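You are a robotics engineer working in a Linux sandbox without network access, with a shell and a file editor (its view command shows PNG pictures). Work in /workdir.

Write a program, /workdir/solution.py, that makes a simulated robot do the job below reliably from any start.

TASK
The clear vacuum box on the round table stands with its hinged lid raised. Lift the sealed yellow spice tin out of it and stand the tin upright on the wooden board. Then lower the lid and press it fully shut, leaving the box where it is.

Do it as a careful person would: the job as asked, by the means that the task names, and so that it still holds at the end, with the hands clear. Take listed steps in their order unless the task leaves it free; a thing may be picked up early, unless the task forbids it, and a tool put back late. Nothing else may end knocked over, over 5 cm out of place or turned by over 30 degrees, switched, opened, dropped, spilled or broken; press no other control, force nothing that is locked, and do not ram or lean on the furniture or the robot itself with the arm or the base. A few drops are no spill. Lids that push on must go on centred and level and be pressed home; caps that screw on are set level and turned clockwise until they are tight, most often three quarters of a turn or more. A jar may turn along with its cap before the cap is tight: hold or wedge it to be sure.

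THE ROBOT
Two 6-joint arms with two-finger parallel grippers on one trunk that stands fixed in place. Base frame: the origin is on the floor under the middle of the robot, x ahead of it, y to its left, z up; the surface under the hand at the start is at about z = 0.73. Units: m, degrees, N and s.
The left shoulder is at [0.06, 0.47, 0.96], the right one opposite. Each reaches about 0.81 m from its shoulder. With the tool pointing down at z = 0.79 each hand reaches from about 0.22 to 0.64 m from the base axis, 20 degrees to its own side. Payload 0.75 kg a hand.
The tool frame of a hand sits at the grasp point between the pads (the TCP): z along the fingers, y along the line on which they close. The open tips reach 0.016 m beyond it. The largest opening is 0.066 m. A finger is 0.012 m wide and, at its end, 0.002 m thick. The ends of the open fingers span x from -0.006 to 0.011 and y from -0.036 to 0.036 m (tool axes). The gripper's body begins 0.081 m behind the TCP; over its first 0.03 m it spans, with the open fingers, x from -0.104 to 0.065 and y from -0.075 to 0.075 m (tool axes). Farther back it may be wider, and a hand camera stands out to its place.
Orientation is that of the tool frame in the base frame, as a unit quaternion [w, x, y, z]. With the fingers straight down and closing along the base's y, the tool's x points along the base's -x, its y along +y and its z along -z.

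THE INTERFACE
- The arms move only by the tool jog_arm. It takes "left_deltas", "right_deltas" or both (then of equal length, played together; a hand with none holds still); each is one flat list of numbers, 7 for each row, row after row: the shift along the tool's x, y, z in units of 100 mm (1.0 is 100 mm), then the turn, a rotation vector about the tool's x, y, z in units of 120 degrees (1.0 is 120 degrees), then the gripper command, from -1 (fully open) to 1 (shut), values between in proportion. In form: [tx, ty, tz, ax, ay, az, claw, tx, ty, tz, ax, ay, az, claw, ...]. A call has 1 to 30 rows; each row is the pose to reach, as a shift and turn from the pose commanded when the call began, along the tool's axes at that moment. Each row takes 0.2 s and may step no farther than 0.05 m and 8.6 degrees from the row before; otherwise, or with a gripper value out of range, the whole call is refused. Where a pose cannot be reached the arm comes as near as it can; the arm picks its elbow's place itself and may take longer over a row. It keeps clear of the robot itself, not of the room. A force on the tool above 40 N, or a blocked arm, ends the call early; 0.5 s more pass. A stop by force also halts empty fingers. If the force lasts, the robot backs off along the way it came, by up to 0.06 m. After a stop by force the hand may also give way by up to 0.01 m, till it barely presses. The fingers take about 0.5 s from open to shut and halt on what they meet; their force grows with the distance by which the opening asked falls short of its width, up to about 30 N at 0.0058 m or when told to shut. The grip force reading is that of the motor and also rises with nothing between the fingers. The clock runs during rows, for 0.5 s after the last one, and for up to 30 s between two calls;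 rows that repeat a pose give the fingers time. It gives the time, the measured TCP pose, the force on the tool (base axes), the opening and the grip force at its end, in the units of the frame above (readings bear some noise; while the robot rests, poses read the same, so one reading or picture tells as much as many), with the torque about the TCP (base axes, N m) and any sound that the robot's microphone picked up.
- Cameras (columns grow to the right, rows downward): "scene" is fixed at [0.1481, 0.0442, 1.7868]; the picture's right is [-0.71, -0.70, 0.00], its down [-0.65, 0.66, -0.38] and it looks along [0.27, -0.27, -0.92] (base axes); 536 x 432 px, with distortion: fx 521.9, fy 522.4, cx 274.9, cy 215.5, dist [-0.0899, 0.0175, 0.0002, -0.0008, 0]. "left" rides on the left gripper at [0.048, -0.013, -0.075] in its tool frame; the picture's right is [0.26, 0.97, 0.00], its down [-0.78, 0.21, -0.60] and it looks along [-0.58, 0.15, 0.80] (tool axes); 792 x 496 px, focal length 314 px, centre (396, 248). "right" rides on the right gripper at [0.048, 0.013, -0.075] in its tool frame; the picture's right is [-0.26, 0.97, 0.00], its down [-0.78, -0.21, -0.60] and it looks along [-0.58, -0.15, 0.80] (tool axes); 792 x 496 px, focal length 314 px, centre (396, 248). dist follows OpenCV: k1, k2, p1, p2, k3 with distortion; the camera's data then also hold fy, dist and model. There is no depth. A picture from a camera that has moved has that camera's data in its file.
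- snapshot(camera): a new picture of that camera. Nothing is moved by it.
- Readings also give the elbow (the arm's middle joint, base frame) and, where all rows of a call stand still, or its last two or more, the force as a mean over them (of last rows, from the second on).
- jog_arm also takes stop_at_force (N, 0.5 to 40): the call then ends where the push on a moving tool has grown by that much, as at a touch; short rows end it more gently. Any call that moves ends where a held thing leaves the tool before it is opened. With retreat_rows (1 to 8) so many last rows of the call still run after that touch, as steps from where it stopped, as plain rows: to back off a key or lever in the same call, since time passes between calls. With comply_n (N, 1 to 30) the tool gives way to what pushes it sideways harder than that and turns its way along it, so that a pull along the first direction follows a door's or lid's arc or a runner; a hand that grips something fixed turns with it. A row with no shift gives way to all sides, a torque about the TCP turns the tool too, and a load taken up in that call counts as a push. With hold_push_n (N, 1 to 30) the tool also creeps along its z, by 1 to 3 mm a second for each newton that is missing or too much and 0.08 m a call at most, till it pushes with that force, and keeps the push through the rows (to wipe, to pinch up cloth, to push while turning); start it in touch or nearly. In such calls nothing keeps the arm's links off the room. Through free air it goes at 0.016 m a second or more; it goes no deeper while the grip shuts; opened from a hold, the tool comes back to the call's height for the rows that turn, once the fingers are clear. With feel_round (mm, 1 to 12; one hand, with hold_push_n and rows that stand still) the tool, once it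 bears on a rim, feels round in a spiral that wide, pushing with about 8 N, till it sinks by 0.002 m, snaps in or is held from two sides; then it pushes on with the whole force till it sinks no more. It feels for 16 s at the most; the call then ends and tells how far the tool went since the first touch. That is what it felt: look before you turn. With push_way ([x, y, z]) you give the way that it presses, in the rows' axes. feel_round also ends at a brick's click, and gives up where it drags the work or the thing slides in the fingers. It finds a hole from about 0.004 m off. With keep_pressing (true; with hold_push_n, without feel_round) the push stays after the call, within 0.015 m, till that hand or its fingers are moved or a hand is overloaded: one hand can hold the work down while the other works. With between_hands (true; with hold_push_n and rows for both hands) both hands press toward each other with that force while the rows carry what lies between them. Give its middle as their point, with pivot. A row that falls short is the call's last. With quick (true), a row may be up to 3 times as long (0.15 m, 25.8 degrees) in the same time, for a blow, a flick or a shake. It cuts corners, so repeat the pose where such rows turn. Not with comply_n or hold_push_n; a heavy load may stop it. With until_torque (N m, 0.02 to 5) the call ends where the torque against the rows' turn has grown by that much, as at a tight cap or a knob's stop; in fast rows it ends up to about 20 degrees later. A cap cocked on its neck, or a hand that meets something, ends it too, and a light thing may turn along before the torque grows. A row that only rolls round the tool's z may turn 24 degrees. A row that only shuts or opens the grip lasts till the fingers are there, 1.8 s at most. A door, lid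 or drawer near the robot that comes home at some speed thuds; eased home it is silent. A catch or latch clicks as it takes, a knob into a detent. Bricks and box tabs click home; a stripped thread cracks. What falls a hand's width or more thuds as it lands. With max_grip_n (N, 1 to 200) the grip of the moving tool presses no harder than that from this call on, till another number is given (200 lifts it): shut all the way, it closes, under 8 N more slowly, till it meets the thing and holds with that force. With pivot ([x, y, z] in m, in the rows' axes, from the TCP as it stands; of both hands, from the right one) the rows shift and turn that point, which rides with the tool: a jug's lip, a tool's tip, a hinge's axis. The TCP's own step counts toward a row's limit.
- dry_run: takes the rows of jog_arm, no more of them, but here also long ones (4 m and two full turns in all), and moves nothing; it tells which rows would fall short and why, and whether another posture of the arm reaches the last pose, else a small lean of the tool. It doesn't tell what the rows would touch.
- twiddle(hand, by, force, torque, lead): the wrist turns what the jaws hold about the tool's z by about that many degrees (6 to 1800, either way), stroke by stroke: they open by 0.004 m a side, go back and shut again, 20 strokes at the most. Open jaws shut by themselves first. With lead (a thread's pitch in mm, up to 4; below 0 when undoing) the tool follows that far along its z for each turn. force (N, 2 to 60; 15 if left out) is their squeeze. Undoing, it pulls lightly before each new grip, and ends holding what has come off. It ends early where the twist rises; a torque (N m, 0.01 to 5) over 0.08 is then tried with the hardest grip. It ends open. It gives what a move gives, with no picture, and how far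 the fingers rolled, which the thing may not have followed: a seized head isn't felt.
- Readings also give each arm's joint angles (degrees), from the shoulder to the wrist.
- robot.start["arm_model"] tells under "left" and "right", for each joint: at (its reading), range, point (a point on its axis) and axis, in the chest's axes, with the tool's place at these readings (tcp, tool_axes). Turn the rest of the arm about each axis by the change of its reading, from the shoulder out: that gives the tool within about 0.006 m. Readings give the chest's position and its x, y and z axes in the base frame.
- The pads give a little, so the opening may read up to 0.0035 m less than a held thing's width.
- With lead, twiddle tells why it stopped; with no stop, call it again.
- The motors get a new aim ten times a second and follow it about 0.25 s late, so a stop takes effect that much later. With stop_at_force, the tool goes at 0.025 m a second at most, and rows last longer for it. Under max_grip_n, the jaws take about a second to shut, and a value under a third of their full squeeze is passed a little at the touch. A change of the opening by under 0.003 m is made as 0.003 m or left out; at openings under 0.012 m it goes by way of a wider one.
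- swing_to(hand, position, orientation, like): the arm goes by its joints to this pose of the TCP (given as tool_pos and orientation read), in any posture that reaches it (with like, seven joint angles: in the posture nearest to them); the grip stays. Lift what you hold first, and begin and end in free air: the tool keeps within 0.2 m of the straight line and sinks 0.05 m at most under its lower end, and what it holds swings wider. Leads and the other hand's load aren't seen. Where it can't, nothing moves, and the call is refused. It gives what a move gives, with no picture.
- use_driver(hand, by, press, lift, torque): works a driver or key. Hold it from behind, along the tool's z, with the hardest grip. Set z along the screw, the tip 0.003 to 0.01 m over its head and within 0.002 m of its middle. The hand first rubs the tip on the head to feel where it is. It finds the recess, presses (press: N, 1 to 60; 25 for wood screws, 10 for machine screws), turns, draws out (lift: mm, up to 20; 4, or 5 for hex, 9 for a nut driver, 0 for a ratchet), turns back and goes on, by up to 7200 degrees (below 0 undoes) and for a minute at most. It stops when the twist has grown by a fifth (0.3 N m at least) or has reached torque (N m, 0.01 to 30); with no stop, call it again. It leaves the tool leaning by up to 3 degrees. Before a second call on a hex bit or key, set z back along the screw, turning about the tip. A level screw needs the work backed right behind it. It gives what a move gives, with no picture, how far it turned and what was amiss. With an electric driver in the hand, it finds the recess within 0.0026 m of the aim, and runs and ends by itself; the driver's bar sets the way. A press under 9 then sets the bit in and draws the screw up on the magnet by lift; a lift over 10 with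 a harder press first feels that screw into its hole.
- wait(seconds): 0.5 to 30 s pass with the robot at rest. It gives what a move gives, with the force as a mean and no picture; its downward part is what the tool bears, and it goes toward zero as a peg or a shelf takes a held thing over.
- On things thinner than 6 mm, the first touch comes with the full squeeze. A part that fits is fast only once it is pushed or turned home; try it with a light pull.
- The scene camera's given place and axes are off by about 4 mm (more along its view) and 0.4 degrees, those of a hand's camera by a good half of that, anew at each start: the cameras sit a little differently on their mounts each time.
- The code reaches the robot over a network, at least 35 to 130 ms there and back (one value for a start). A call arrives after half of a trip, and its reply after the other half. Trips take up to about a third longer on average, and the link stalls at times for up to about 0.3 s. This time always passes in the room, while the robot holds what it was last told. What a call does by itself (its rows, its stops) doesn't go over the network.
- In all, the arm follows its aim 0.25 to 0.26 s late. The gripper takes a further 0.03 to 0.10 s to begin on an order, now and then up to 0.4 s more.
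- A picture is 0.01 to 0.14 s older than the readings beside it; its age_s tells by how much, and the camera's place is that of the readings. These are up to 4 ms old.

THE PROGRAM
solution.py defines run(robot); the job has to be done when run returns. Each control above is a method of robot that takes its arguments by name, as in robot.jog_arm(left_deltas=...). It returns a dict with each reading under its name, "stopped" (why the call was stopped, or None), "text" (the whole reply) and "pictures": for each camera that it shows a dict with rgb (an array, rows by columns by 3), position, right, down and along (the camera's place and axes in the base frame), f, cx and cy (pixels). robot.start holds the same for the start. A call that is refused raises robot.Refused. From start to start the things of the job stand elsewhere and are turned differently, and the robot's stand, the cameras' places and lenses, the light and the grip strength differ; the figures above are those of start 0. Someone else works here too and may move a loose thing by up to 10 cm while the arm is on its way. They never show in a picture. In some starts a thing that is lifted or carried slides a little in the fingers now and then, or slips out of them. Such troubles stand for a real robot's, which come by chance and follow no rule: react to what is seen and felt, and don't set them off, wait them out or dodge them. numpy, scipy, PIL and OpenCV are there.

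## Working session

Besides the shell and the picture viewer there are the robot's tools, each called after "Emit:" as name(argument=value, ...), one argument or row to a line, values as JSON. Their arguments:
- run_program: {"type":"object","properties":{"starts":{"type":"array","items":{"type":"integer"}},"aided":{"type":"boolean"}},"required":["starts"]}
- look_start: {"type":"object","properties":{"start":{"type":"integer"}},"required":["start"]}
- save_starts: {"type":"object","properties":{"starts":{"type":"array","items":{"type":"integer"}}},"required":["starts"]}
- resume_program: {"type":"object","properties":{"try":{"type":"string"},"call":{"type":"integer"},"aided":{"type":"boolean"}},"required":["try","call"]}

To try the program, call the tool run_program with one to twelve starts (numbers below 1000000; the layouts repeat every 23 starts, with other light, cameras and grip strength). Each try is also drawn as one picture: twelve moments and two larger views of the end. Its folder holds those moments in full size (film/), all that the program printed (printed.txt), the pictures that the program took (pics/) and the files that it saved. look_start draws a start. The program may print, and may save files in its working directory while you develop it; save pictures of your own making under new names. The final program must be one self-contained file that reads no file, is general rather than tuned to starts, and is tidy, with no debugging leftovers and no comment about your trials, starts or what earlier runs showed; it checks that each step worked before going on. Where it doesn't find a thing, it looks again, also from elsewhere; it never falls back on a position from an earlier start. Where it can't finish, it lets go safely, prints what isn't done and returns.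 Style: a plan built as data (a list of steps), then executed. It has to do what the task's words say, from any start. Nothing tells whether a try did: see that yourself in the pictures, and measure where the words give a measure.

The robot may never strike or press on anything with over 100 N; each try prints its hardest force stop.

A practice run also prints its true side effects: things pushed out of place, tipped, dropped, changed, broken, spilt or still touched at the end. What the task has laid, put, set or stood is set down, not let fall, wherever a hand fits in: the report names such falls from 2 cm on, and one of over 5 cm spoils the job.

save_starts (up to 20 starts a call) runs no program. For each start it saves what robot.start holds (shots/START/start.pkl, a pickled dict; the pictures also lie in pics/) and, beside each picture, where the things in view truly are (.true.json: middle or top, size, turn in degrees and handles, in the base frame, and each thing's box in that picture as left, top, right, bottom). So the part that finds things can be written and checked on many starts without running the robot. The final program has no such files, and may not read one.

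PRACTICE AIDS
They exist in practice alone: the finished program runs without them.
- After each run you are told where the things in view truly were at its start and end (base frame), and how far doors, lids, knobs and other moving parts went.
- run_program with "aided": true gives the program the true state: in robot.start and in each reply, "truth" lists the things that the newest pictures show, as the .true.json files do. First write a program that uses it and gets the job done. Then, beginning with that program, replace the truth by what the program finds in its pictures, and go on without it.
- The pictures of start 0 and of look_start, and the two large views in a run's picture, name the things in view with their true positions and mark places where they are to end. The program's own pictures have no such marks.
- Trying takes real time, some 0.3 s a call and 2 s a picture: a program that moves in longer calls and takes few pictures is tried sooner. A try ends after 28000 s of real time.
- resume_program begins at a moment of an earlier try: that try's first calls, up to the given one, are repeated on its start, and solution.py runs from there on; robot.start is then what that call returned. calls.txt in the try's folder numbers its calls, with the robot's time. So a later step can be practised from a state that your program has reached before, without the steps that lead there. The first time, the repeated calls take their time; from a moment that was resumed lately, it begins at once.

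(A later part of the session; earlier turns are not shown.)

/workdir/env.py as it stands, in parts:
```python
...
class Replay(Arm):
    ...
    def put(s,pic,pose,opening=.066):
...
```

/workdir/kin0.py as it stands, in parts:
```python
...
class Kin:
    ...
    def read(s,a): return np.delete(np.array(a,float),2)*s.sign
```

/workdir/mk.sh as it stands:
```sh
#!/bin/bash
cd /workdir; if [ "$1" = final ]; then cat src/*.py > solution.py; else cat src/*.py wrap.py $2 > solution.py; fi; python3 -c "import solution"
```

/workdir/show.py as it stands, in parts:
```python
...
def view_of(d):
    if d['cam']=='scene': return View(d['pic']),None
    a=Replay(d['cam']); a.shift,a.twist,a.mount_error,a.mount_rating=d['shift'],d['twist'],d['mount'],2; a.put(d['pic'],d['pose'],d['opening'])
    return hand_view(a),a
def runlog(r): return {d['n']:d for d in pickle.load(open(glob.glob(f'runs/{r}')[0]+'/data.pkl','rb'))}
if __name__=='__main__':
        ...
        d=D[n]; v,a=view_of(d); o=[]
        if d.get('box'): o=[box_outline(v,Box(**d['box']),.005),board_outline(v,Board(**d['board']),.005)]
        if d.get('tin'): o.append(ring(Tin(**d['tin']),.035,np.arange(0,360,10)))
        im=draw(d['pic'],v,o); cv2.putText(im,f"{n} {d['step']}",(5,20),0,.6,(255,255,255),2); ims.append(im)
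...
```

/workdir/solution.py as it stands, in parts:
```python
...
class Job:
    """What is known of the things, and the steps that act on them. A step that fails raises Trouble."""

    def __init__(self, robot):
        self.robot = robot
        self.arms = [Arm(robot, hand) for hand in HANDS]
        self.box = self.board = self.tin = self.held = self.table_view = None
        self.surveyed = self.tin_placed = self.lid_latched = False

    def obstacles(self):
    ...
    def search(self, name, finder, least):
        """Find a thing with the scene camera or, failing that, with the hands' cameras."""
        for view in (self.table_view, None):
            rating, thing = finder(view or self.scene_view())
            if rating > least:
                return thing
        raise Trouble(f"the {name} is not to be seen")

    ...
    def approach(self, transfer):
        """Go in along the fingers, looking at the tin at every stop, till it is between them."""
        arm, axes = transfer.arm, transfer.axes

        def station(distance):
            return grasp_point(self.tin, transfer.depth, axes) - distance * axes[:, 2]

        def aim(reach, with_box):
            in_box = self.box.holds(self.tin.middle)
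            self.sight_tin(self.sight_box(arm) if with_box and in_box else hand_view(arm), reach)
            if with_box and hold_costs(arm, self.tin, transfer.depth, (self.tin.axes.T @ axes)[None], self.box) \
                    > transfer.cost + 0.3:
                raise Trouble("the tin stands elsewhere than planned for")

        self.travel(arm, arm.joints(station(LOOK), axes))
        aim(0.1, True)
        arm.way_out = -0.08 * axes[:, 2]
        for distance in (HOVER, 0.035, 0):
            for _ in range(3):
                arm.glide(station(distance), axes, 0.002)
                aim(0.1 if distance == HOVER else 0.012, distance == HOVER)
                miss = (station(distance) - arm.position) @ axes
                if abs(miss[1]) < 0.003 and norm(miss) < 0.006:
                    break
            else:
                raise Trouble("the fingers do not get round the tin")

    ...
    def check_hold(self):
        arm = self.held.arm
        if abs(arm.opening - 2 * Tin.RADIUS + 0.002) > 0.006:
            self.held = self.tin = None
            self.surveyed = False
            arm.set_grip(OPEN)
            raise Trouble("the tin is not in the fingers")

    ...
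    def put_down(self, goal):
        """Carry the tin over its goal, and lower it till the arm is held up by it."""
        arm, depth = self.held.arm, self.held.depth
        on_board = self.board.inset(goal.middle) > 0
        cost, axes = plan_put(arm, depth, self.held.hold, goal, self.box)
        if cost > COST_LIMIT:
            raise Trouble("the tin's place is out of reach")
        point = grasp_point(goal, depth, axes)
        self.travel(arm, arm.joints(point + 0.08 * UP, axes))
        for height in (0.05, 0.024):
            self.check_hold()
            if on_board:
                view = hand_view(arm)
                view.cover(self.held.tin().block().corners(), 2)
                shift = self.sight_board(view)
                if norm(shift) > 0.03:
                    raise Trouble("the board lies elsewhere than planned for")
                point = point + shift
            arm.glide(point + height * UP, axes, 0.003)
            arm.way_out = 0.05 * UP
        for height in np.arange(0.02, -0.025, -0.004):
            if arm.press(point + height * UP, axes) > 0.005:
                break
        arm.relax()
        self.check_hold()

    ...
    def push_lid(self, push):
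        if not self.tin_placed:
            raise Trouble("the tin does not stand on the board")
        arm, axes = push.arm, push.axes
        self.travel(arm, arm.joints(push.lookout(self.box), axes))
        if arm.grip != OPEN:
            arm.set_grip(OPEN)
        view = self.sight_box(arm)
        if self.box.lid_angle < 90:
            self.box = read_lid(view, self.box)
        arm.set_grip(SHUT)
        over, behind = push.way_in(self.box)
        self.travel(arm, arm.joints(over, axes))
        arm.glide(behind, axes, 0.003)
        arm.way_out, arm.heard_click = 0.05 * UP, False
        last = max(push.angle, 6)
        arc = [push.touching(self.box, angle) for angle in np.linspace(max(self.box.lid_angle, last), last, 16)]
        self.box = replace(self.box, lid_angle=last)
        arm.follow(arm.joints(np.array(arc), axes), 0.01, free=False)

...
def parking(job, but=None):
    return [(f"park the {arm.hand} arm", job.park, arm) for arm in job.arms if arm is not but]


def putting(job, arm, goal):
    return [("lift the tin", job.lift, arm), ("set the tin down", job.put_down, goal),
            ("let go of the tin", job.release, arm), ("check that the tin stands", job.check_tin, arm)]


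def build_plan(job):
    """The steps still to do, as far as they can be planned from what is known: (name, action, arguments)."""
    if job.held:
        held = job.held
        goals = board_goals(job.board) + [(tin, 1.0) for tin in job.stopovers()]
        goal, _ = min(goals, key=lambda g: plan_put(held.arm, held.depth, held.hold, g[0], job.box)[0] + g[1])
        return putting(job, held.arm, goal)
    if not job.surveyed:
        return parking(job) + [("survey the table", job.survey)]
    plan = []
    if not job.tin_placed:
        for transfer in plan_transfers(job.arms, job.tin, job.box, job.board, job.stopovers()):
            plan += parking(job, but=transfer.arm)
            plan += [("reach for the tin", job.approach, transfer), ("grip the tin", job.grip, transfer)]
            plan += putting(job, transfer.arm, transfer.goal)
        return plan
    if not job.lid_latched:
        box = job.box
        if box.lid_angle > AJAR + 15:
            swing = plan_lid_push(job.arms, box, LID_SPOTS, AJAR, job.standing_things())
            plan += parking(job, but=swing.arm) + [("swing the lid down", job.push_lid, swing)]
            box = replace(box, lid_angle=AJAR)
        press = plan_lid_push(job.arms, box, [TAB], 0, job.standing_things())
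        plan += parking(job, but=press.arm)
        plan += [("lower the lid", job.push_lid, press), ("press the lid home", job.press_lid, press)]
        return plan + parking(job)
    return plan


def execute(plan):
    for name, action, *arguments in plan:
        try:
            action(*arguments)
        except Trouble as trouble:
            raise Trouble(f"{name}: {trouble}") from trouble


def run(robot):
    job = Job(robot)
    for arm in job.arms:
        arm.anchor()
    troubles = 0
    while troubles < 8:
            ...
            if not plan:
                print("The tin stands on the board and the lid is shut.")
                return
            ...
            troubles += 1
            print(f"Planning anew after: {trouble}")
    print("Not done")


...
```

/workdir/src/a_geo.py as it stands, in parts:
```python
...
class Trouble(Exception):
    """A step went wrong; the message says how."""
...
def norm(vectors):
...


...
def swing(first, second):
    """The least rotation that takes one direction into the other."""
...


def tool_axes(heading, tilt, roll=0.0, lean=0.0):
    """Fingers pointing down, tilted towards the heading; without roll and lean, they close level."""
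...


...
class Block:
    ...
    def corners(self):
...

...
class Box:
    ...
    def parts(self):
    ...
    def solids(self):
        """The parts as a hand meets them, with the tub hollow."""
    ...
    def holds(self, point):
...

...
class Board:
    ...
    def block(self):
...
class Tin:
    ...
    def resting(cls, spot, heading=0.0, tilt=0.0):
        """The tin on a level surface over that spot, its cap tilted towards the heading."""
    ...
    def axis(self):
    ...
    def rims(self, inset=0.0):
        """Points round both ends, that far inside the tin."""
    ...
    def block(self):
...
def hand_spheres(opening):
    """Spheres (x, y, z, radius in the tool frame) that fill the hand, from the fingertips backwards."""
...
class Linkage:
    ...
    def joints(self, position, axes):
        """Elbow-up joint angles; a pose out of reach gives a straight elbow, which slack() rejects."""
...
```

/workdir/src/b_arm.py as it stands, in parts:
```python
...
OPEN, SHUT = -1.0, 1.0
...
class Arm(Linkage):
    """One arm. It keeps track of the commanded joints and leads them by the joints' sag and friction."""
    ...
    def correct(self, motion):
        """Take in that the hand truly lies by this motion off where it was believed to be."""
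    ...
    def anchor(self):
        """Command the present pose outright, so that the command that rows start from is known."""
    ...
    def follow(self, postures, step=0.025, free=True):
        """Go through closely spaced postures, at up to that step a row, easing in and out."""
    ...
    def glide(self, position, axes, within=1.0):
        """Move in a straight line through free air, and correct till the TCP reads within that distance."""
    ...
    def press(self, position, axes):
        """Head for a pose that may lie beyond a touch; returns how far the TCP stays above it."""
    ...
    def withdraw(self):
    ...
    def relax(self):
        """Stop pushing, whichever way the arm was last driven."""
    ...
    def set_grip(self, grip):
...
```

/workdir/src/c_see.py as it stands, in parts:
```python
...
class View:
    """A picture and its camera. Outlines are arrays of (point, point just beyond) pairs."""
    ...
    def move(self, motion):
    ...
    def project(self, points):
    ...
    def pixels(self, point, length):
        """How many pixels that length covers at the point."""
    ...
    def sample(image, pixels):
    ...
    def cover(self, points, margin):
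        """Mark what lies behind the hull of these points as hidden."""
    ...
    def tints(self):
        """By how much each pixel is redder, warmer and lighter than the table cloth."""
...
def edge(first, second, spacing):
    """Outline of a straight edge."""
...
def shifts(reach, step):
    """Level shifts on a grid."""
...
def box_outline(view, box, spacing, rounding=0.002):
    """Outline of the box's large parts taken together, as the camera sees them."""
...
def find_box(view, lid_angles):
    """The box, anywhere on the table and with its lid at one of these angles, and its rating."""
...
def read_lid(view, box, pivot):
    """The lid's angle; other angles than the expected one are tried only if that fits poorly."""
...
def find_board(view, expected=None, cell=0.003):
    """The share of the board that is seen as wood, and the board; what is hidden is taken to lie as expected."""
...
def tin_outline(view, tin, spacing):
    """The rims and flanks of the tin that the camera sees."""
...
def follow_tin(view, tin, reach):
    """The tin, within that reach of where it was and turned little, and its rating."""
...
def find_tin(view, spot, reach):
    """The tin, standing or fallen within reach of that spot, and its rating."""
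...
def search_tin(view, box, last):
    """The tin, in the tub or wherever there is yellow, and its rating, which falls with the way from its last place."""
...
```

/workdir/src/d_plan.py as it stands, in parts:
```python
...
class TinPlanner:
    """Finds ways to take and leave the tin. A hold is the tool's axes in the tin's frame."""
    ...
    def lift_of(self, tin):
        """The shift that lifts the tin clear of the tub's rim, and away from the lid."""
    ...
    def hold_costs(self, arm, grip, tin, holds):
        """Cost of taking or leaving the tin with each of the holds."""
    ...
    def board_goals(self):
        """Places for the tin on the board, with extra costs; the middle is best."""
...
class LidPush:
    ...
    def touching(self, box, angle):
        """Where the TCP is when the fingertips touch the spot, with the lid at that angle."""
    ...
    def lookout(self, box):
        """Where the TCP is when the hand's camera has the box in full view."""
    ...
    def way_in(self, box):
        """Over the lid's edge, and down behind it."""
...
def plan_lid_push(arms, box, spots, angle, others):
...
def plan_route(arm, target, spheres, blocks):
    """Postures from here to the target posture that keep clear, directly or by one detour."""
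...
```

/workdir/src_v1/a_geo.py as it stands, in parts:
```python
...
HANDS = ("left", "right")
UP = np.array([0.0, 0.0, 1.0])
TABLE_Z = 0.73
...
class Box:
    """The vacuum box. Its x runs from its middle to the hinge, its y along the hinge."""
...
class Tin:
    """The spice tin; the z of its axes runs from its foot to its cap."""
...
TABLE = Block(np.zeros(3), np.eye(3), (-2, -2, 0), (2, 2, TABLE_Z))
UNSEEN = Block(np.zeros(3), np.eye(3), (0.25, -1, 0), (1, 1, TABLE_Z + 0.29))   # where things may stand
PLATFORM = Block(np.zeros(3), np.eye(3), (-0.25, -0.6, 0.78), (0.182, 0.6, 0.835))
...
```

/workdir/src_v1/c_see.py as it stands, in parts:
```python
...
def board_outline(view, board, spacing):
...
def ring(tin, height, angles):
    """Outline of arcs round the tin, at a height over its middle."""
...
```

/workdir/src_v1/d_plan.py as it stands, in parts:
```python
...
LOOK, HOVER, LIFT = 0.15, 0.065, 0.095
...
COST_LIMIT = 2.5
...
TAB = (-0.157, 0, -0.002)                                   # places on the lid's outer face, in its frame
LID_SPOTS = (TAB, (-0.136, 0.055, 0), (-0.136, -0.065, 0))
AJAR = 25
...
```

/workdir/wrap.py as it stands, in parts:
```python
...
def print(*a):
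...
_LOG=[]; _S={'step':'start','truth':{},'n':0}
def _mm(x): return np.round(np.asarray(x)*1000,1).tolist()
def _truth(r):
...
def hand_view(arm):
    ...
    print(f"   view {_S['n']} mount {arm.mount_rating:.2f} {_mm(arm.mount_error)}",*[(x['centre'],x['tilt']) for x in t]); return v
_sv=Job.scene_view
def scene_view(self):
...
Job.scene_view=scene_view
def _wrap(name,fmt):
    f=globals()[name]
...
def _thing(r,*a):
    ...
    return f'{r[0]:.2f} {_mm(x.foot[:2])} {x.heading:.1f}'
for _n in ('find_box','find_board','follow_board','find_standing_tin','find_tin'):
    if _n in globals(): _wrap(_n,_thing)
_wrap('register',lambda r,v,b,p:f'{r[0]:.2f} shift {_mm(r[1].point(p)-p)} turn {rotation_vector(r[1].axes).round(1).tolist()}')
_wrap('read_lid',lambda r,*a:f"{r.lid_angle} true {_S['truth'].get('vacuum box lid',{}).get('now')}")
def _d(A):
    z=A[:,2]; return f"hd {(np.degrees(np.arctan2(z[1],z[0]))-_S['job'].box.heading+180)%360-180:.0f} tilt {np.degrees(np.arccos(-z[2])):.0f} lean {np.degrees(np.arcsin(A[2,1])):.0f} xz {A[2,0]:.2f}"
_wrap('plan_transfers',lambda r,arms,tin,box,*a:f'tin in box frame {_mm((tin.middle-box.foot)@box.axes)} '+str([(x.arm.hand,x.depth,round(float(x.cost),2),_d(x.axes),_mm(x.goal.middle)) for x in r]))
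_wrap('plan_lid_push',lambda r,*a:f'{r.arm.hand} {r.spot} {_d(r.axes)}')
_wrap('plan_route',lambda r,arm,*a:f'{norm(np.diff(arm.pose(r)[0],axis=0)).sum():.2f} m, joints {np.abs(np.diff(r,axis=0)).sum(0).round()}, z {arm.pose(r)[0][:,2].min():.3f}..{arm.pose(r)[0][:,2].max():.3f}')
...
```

```bash
cd /workdir && cat > src/e_job.py <<'E'


# ---------------------------------------------------------------- the steps

@dataclass
class Held:
    """The tin in a hand."""
    arm: Arm
    grip: Grip
    hold: np.ndarray

    def tin(self):
        tin = Tin(np.zeros(3), self.arm.axes @ self.hold.T)
        return replace(tin, middle=self.arm.position - self.grip.point(tin, self.arm.axes))


class Job:
    """What is known of the things, and the steps that act on them. A step that fails raises Trouble."""

    def __init__(self, robot):
        self.robot = robot
        self.arms = [Arm(robot, hand) for hand in HANDS]
        self.box = self.board = self.tin = self.held = self.table_view = None
        self.surveyed = self.tin_placed = self.lid_latched = False

    def planner(self):
        return TinPlanner(self.arms, self.box, self.board)

    def free_spots(self):
        """Bare places on the table where the tin can wait: between box and board, or a little behind."""
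        between = self.board.foot - self.box.foot
        behind = np.cross(between, UP) / norm(between)
        behind *= np.sign(behind @ self.box.foot)
        spots = [self.box.foot + share * between + depth * behind
                 for share in np.arange(0.3, 1, 0.05) for depth in np.arange(0, 0.15, 0.02)]
        view, chosen = self.table_view, []
        bare = np.float32(norm(np.moveaxis(view.tints[:2], 0, -1)) < 0.2)
        for spot in sorted(spots, key=lambda spot: norm(spot[:2] - [0.33, 0])):
            if (min(block.distance(spot + 0.03 * UP) for block in self.box.parts().values()) > 0.09
                    and self.board.inset(spot) < -0.05 and all(norm(spot - other) > 0.06 for other in chosen)
                    and view.sample(bare, view.project(spot + shifts(0.035, 0.005))).mean() > 0.95):
                chosen.append(spot)
        return chosen[:3]

    # Moving about

    def travel(self, arm, posture):
        arm.withdraw()
        spheres, blocks = hand_spheres(arm.opening), [UNSEEN, PLATFORM]
        if self.box:
            blocks = [replace(TABLE, origin=0.02 * UP), PLATFORM, *self.box.solids().values()]
        if self.held and self.held.arm is arm:
            load = (self.held.tin().rims(0.008) - arm.position) @ arm.axes
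            spheres = np.r_[spheres, np.c_[load, np.full(len(load), 0.01)]]
        elif self.tin:
            blocks.append(self.tin.block())
        arm.follow(plan_route(arm, posture, spheres, blocks))

    def park(self, arm):
        if np.abs(arm.now - arm.parked).max() > 5:
            self.travel(arm, arm.parked)

    # Looking

    def views(self):
        """Views of the table: the scene camera's, then those of each hand from near and from farther out."""
        yield self.table_view
        yield scene_view(self.robot, self.arms)
        for arm, other in (self.arms, self.arms[::-1]):
            self.park(other)
            arm.open()
            for x, tilt in ((0.27, -10), (0.42, 15)):
                self.travel(arm, arm.joints(np.array([x, -0.12 * arm.side, 1.07]), tool_axes(0, tilt)))
                yield hand_view(arm)

    def search(self, name, finder, least):
        for view in self.views():
            rating, thing = finder(view)
            if rating > least:
                return thing
        raise Trouble(f"the {name} is not to be seen")

    def survey(self):
        """Find the box, the board and the tin."""
        self.table_view = scene_view(self.robot, self.arms)
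        first = self.tin is None
        lid_angles = {90} if first else {0, AJAR, 90, self.box.lid_angle}
        self.box = self.search("box", lambda view: find_box(view, lid_angles), 0.45)
        self.board = self.search("board", find_board, 0.45)
        if first:
            self.tin = Tin.resting(self.box.foot + Box.FLOOR * UP)      # as the task says; a hand looks next
        else:
            self.tin = self.search("tin", lambda view: search_tin(view, self.box, self.tin.middle), 0.6)
        self.tin_placed = self.tin.tilt < 10 and self.board.inset(self.tin.middle) > Tin.RADIUS - 0.008
        self.lid_latched &= self.box.lid_angle < AJAR
        self.surveyed = True

    def register(self, arm, view):
        """Correct the view and the arm's readings by how the box appears."""
        rating, motion = register(view, self.box, arm.position, POSE_DOUBT)
        if rating < 0.42:
            self.surveyed = False
            arm.shunned.append(arm.now)
            raise Trouble("the box is not seen where it was")
        view.move(motion)
        arm.correct(motion)

    def sight_tin(self, view, wide):
        """Bring the tin's place up to date; a wide look also finds it moved or fallen."""
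        rating, tin = follow_tin(view, self.tin, 0.012)
        if wide:
            spot = self.box.foot if self.box.holds(self.tin.middle) else self.tin.middle
            rating, tin = best([(rating + 0.02, tin), find_tin(view, spot, 0.06)])
        if rating < 0.55:
            self.surveyed &= not wide
            raise Trouble("the tin is not seen where it was")
        self.tin = tin

    def sight_board(self, view, tin, expected):
        view.cover(tin.rims(), int(view.pixels(tin.middle, 0.004)))
        return find_board(view, expected)[1]

    # The tin

    def approach(self, transfer):
        """Go in along the fingers, looking at the tin at every stop, till it is between them."""
        arm, grip = transfer.arm, transfer.grip

        def station(distance):
            axes = swing(transfer.start.axis, self.tin.axis) @ transfer.axes
            return grip.point(self.tin, axes) - distance * axes[:, 2], axes

        def look(distance):
            view = hand_view(arm)
            if distance == LOOK and self.box.holds(self.tin.middle):
                self.register(arm, view)
            self.sight_tin(view, distance >= HOVER)
            hold = self.tin.axes.T @ station(0)[1]
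            cost = self.planner().hold_costs(arm, grip, self.tin, hold[None])[0]
            if self.tin.axis @ transfer.start.axis < 0.9 or distance >= HOVER and cost > 1.3 * transfer.cost + 0.3:
                raise Trouble("the tin is not as it was planned for")

        self.travel(arm, arm.joints(*station(LOOK)))
        arm.open()
        look(LOOK)
        for distance in (HOVER, 0.035, 0):
            arm.way_out = (distance - HOVER - 0.015) * transfer.axes[:, 2]
            for _ in range(4):
                arm.glide(*station(distance), 0.002)
                look(distance)
                miss = (station(distance)[0] - arm.position) @ arm.axes
                if abs(miss[1]) < 0.003 and norm(miss) < 0.006:
                    break
            else:
                arm.shunned.append(arm.now)
                raise Trouble("the fingers do not get round the tin")

    def grip(self, transfer):
        arm = transfer.arm
        arm.set_grip(SHUT)
        self.held = Held(arm, transfer.grip, self.tin.axes.T @ arm.axes)
        self.tin_placed = False
        self.check_hold()
        arm.way_out = self.planner().lift_of(self.tin)

    def holding(self):
        """Whether the fingers are as far apart as the tin is wide."""
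        return self.held and abs(self.held.arm.opening - 2 * Tin.RADIUS + 0.002) < 0.006

    def check_hold(self):
        if not self.holding():
            raise Trouble("the tin is not in the fingers")

    def lift(self, arm):
        arm.withdraw()
        self.check_hold()

    def carry(self, goal):
        """Bring the tin to just over its goal; on the board, to where the hand's camera sees that."""
        arm, grip, hold = self.held.arm, self.held.grip, self.held.hold
        cost, axes = self.planner().put(arm, grip, hold, goal)
        if cost > COST_LIMIT:
            raise Trouble("the tin's place is out of reach")
        point = grip.point(goal, axes)
        self.travel(arm, arm.joints(point + 0.08 * UP, axes))
        self.check_hold()
        on_board, board = self.board.inset(goal.middle) > 0, self.board
        if on_board:
            self.watch_board(self.sight_board(scene_view(self.robot, self.arms), self.held.tin(), board), 0.025)
        for height in (0.05, 0.024):
            if on_board:
                board = self.sight_board(hand_view(arm), self.held.tin(), board)
                self.watch_board(board, 0.05)
            arm.glide(point + board.foot - self.board.foot + height * UP, axes, 0.003)
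            arm.way_out = 0.05 * UP
            self.check_hold()

    def watch_board(self, board, tolerance):
        if norm(board.foot - self.board.foot) > tolerance:
            self.board = board
            raise Trouble("the board has moved")

    def lower(self, arm):
        """Go down in small steps till the tin bears the arm."""
        position, axes = arm.position, arm.axes
        way = self.held.tin().rims()[:, 2].min() - TABLE_Z + 0.025
        for depth in np.arange(0.004, way, 0.004):
            if arm.press(position - depth * UP, axes) > 0.005:
                break
        else:
            raise Trouble("the tin meets nothing to stand on")
        arm.relax()
        self.check_hold()

    def release(self, arm, goal):
        self.tin = replace(goal, middle=self.held.tin().middle)
        self.held = None
        arm.open()
        arm.way_out = -HOVER * arm.axes[:, 2]
        arm.withdraw()

    def check_tin(self, arm, goal):
        """See whether the tin rests as it should, and whether that is on the board."""
        arm.glide(arm.position - (LOOK - HOVER) * arm.axes[:, 2], arm.axes)
        view = hand_view(arm)
        self.sight_tin(view, True)
        if self.tin.axis @ goal.axis < 0.9:
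            raise Trouble("the tin does not rest as it was put")
        if self.board.inset(goal.middle) > 0:
            inset = self.sight_board(view, self.tin, self.board).inset(self.tin.middle)
            self.tin_placed = self.tin.tilt < 10 and inset > Tin.RADIUS - 0.003
            if not self.tin_placed:
                raise Trouble("the tin does not stand fully on the board")

    def recover(self):
        """After trouble: if the tin has left the fingers, open them and have it looked for."""
        if self.held and not self.holding():
            arm, self.tin = self.held.arm, self.held.tin()
            self.held, self.surveyed = None, False
            arm.way_out = max(TABLE_Z + 0.16 - arm.position[2], 0.01) * UP
            arm.open()

    # The lid

    def sight_lid(self, push):
        arm, expected = push.arm, self.box.lid_angle
        self.travel(arm, arm.joints(push.lookout(self.box), push.axes))
        arm.open()
        view = hand_view(arm)
        box = self.box
        self.box = replace(box, lid_angle=read_lid(view, box, arm.position))
        self.register(arm, view)
        if abs(self.box.lid_angle - expected) > 12:
            raise Trouble("the lid is not as it was planned for")

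    def push_lid(self, push):
        """Get the shut fingertips behind the lid and lead it down along its arc, but not yet onto its catch."""
        arm, axes = push.arm, push.axes
        arm.set_grip(SHUT)
        over, behind = push.way_in(self.box)
        self.travel(arm, arm.joints(over, axes))
        arm.way_out, arm.heard_click = 0.05 * UP, False
        arm.glide(behind, axes, 0.003)
        last = max(push.angle, 6)
        arc = [push.touching(self.box, angle) for angle in np.linspace(max(self.box.lid_angle, last), last, 16)]
        self.box = replace(self.box, lid_angle=last)
        arm.follow(arm.joints(np.array(arc), axes), 0.01, free=False)

    def press_lid(self, push):
        """Press ever harder till the catch clicks."""
        arm, home = push.arm, push.touching(self.box, 0)
        for depth in np.arange(-0.008, 0.04, 0.004):
            try:
                arm.press(home - depth * UP, push.axes)
            except Stopped:
                break
            if arm.heard_click:
                break
        self.box = replace(self.box, lid_angle=0)
        self.lid_latched, self.surveyed = arm.heard_click, False
        if not self.lid_latched:
            arm.shunned.append(arm.now)
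            raise Trouble("the lid's catch has not clicked")


# ---------------------------------------------------------------- the plan

MOST_PLANS = 24


def parking(job, but=None):
    return [(f"park the {arm.hand} arm", job.park, arm) for arm in job.arms if arm is not but]


def putting(job, arm, goal):
    return [("lift the tin", job.lift, arm),
            ("carry the tin", job.carry, goal),
            ("set the tin down", job.lower, arm),
            ("let go of the tin", job.release, arm, goal),
            ("check the tin", job.check_tin, arm, goal)]


def tin_plan(job):
    plan = []
    for transfer in job.planner().transfers(job.tin, job.free_spots()):
        plan += parking(job, but=transfer.arm)
        plan += [("reach for the tin", job.approach, transfer), ("grip the tin", job.grip, transfer)]
        plan += putting(job, transfer.arm, transfer.goal)
    return plan


def held_plan(job):
    """Put the held tin on the board or, if that is out of reach, on a free spot."""
    planner, held = job.planner(), job.held
    attitudes = [(0, 0)] + [(heading, 90) for heading in range(0, 360, 45)]
    goals = planner.board_goals() + [(Tin.resting(spot, *attitude), 0.6 + attitude[1] / 300)
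                                     for spot in job.free_spots() for attitude in attitudes]
    _, goal = best((-planner.put(held.arm, held.grip, held.hold, goal)[0] - extra, goal) for goal, extra in goals)
    return putting(job, held.arm, goal)


def lid_plan(job):
    plan, box, others = [], job.box, [job.tin.block()]
    if box.lid_angle > AJAR + 15:
        push = plan_lid_push(job.arms, box, LID_SPOTS, AJAR, others)
        plan += parking(job, but=push.arm)
        plan += [("look at the lid", job.sight_lid, push), ("swing the lid down", job.push_lid, push)]
        box = replace(box, lid_angle=AJAR)
    push = plan_lid_push(job.arms, box, [TAB], 0, others)
    plan += parking(job, but=push.arm)
    return plan + [("look at the lid", job.sight_lid, push),
                   ("lower the lid", job.push_lid, push),
                   ("press the lid home", job.press_lid, push)]


def build_plan(job):
    """The next steps, as far as they can be planned from what is known: (name, action, arguments...)."""
    if job.held:
        return held_plan(job)
    if not job.surveyed:
        return parking(job) + [("survey the table", job.survey)]
    if not job.tin_placed:
        return tin_plan(job)
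    if not job.lid_latched:
        return lid_plan(job)
    return []


def wind_up_plan(job):
    """Leave things safe when the job cannot be finished."""
    plan = []
    if job.held:
        plan += [("set the tin down", job.lower, job.held.arm),
                 ("let go of the tin", job.release, job.held.arm, job.held.tin())]
    return plan + parking(job)


def execute(plan):
    for name, action, *arguments in plan:
        try:
            action(*arguments)
        except Trouble as trouble:
            raise Trouble(f"{name}: {trouble}") from trouble


def run(robot):
    job = Job(robot)
    for arm in job.arms:
        arm.anchor()
    for _ in range(MOST_PLANS):
        try:
            job.recover()
            plan = build_plan(job)
            if not plan:
                print("The tin stands on the board and the lid is shut.")
                return
            execute(plan)
        except (Trouble, robot.Refused) as trouble:
            print(f"Planning anew after: {trouble}")
    for step in wind_up_plan(job):
        try:
            execute([step])
        except (Trouble, robot.Refused) as trouble:
            print(f"Could not {trouble}")
    for done, what in ((job.tin_placed, "the tin does not stand on the board"), (job.lid_latched, "the lid is not shut")):
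        if not done:
            print(f"Not done: {what}.")
E
python3 - <<'E'
s=open('/workdir/src/b_arm.py').read()
s+='''
    def open(self):
        if self.grip != OPEN:
            self.set_grip(OPEN)
'''
open('/workdir/src/b_arm.py','w').write(s)
s=open('/workdir/wrap.py').read()
a=s.index('_sv=Job.scene_view'); b=s.index('def _wrap(')
s=s[:a]+'''_sv=scene_view
def scene_view(robot,arms):
    v=_sv(robot,arms); r=_S['snap']; _truth(r); _S['n']+=1
    _LOG.append(dict(n=_S['n'],step=_S['step'],cam='scene',pic=r['pictures']['scene'],truth=r.get('truth'),open=v.open>.5))
    t=[t for t in r.get('truth') or [] if t['name']=='spice tin']
    print(f"   scene {_S['n']}",*[(x['centre'],x['tilt']) for x in t]); return v
'''+s[b:]
s=s.replace("for _n in ('find_box','find_board','follow_board','find_standing_tin','find_tin'):","for _n in ('find_box','find_board','search_tin'):")
s=s.replace("lambda r,v,b,p:f'{r[0]:.2f} shift","lambda r,v,b,p,d:f'{b.lid_angle} {r[0]:.2f} shift").replace('f"{r.lid_angle} true','f"{r} true')
a=s.index("_wrap('plan_transfers'"); b=s.index("_wrap('plan_lid_push'")
s=s[:a]+'''_tr=TinPlanner.transfers
def transfers(self,tin,spots):
    t=_time.time(); print(f'   planning for tin in box frame {_mm((tin.middle-self.box.foot)@self.box.axes)} axis {(tin.axis@self.box.axes).round(2)}, {len(spots)} spots'); r=_tr(self,tin,spots)
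    print('   transfers',[(x.arm.hand,x.grip.depth,x.grip.short,round(float(x.cost),2),_d(x.axes),_mm(x.goal.middle),round(x.goal.tilt)) for x in r],f'({_time.time()-t:.1f}s)'); return r
TinPlanner.transfers=transfers
_bs=best
_st=Job.sight_tin
def sight_tin(self,view,wide):
    global best
    top=[]
    def spy(r,c=None):
        x=_bs(r,c); top.append(x); return x
    best=spy
    try: _st(self,view,wide)
    finally:
        best=_bs; print('   tin',_thing((top[-1][0] if wide else follow_tin(view,self.tin,0.002)[0],top[-1][1] if wide else self.tin)))
Job.sight_tin=sight_tin
'''+s[b:]
open('/workdir/wrap.py','w').write(s)
s=open('/workdir/show.py').read()
s=s.replace("    if d['cam']=='scene': return View(d['pic']),None\n","    if d['cam']=='scene':\n        v=View(d['pic']); v.open*=d.get('open',1); return v,None\n")
s=s.replace("o=[box_outline(v,Box(**d['box']),.005),board_outline(v,Board(**d['board']),.005)]","o=[box_outline(v,Box(**d['box']),.005),board_outline(Board(**d['board']))]")
s=s.replace("ring(Tin(**d['tin']),.035,np.arange(0,360,10))","tin_outline(v,Tin(**d['tin']),.005)")
s=s.replace("def runlog","def board_outline(b):\n    c=b.block().corners()[[1,3,7,5]]; return np.concatenate([edge(p,q,.005) for p,q in zip(c,np.roll(c,-1,0))])\ndef runlog")
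open('/workdir/show.py','w').write(s)
E
./mk.sh dev; cat t18.py
```

```text
exec(open('env.py').read())
def desc(A,B): 
    z=A[:,2]; return f'hd {(np.degrees(np.arctan2(z[1],z[0]))-B.heading+180)%360-180:.0f} tilt {np.degrees(np.arccos(-z[2])):.0f} lean {np.degrees(np.arcsin(A[2,1])):.0f} xz {A[2,0]:.2f}'
def stop(B,D):
    S=[Tin.standing(np.array([x,y,.73])) for x in np.arange(.3,.47,.02) for y in np.arange(-.16,.17,.02)]
    S=[s for s in S if min(b.distance(s.middle) for b in B.solids().values())>.085 and D.block().distance(s.middle-.03*UP)>.045]
    S.sort(key=lambda s:norm(s.middle[:2]-[.33,0])); out=[]
    for s in S:
        if all(norm(s.middle-o.middle)>.07 for o in out): out.append(s)
    return out[:3]
if __name__=='__main__':
  for i in range(23):
    s,th=load(i); B,D=truth(th); arms=[Arm(FakeRobot(s),h) for h in HANDS]; t=time.time()
    if i>=13:
        T=plan_transfers(arms,Tin.standing(B.foot+.006*UP),B,D,stop(B,D)); t1=time.time()
        print(i,B.foot[:2],[(x.arm.hand,x.depth,round(float(x.cost),2),desc(x.axes,B)) for x in T],f'{t1-t:.1f}s')
    o=[Tin.standing(D.foot+.012*UP).block()]; print(i,end=' ')
    for b,sp,an in ((B,LID_SPOTS,AJAR),(replace(B,lid_angle=AJAR),[TAB],0)):
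        L=plan_lid_push(arms,b,sp,an,o)
        print('|',L.arm.hand,L.spot,f'{replace(L,axes=L.axes[None]).costs(b,o)[0]:.2f}',desc(L.axes,B),end=' ')
    print()
```

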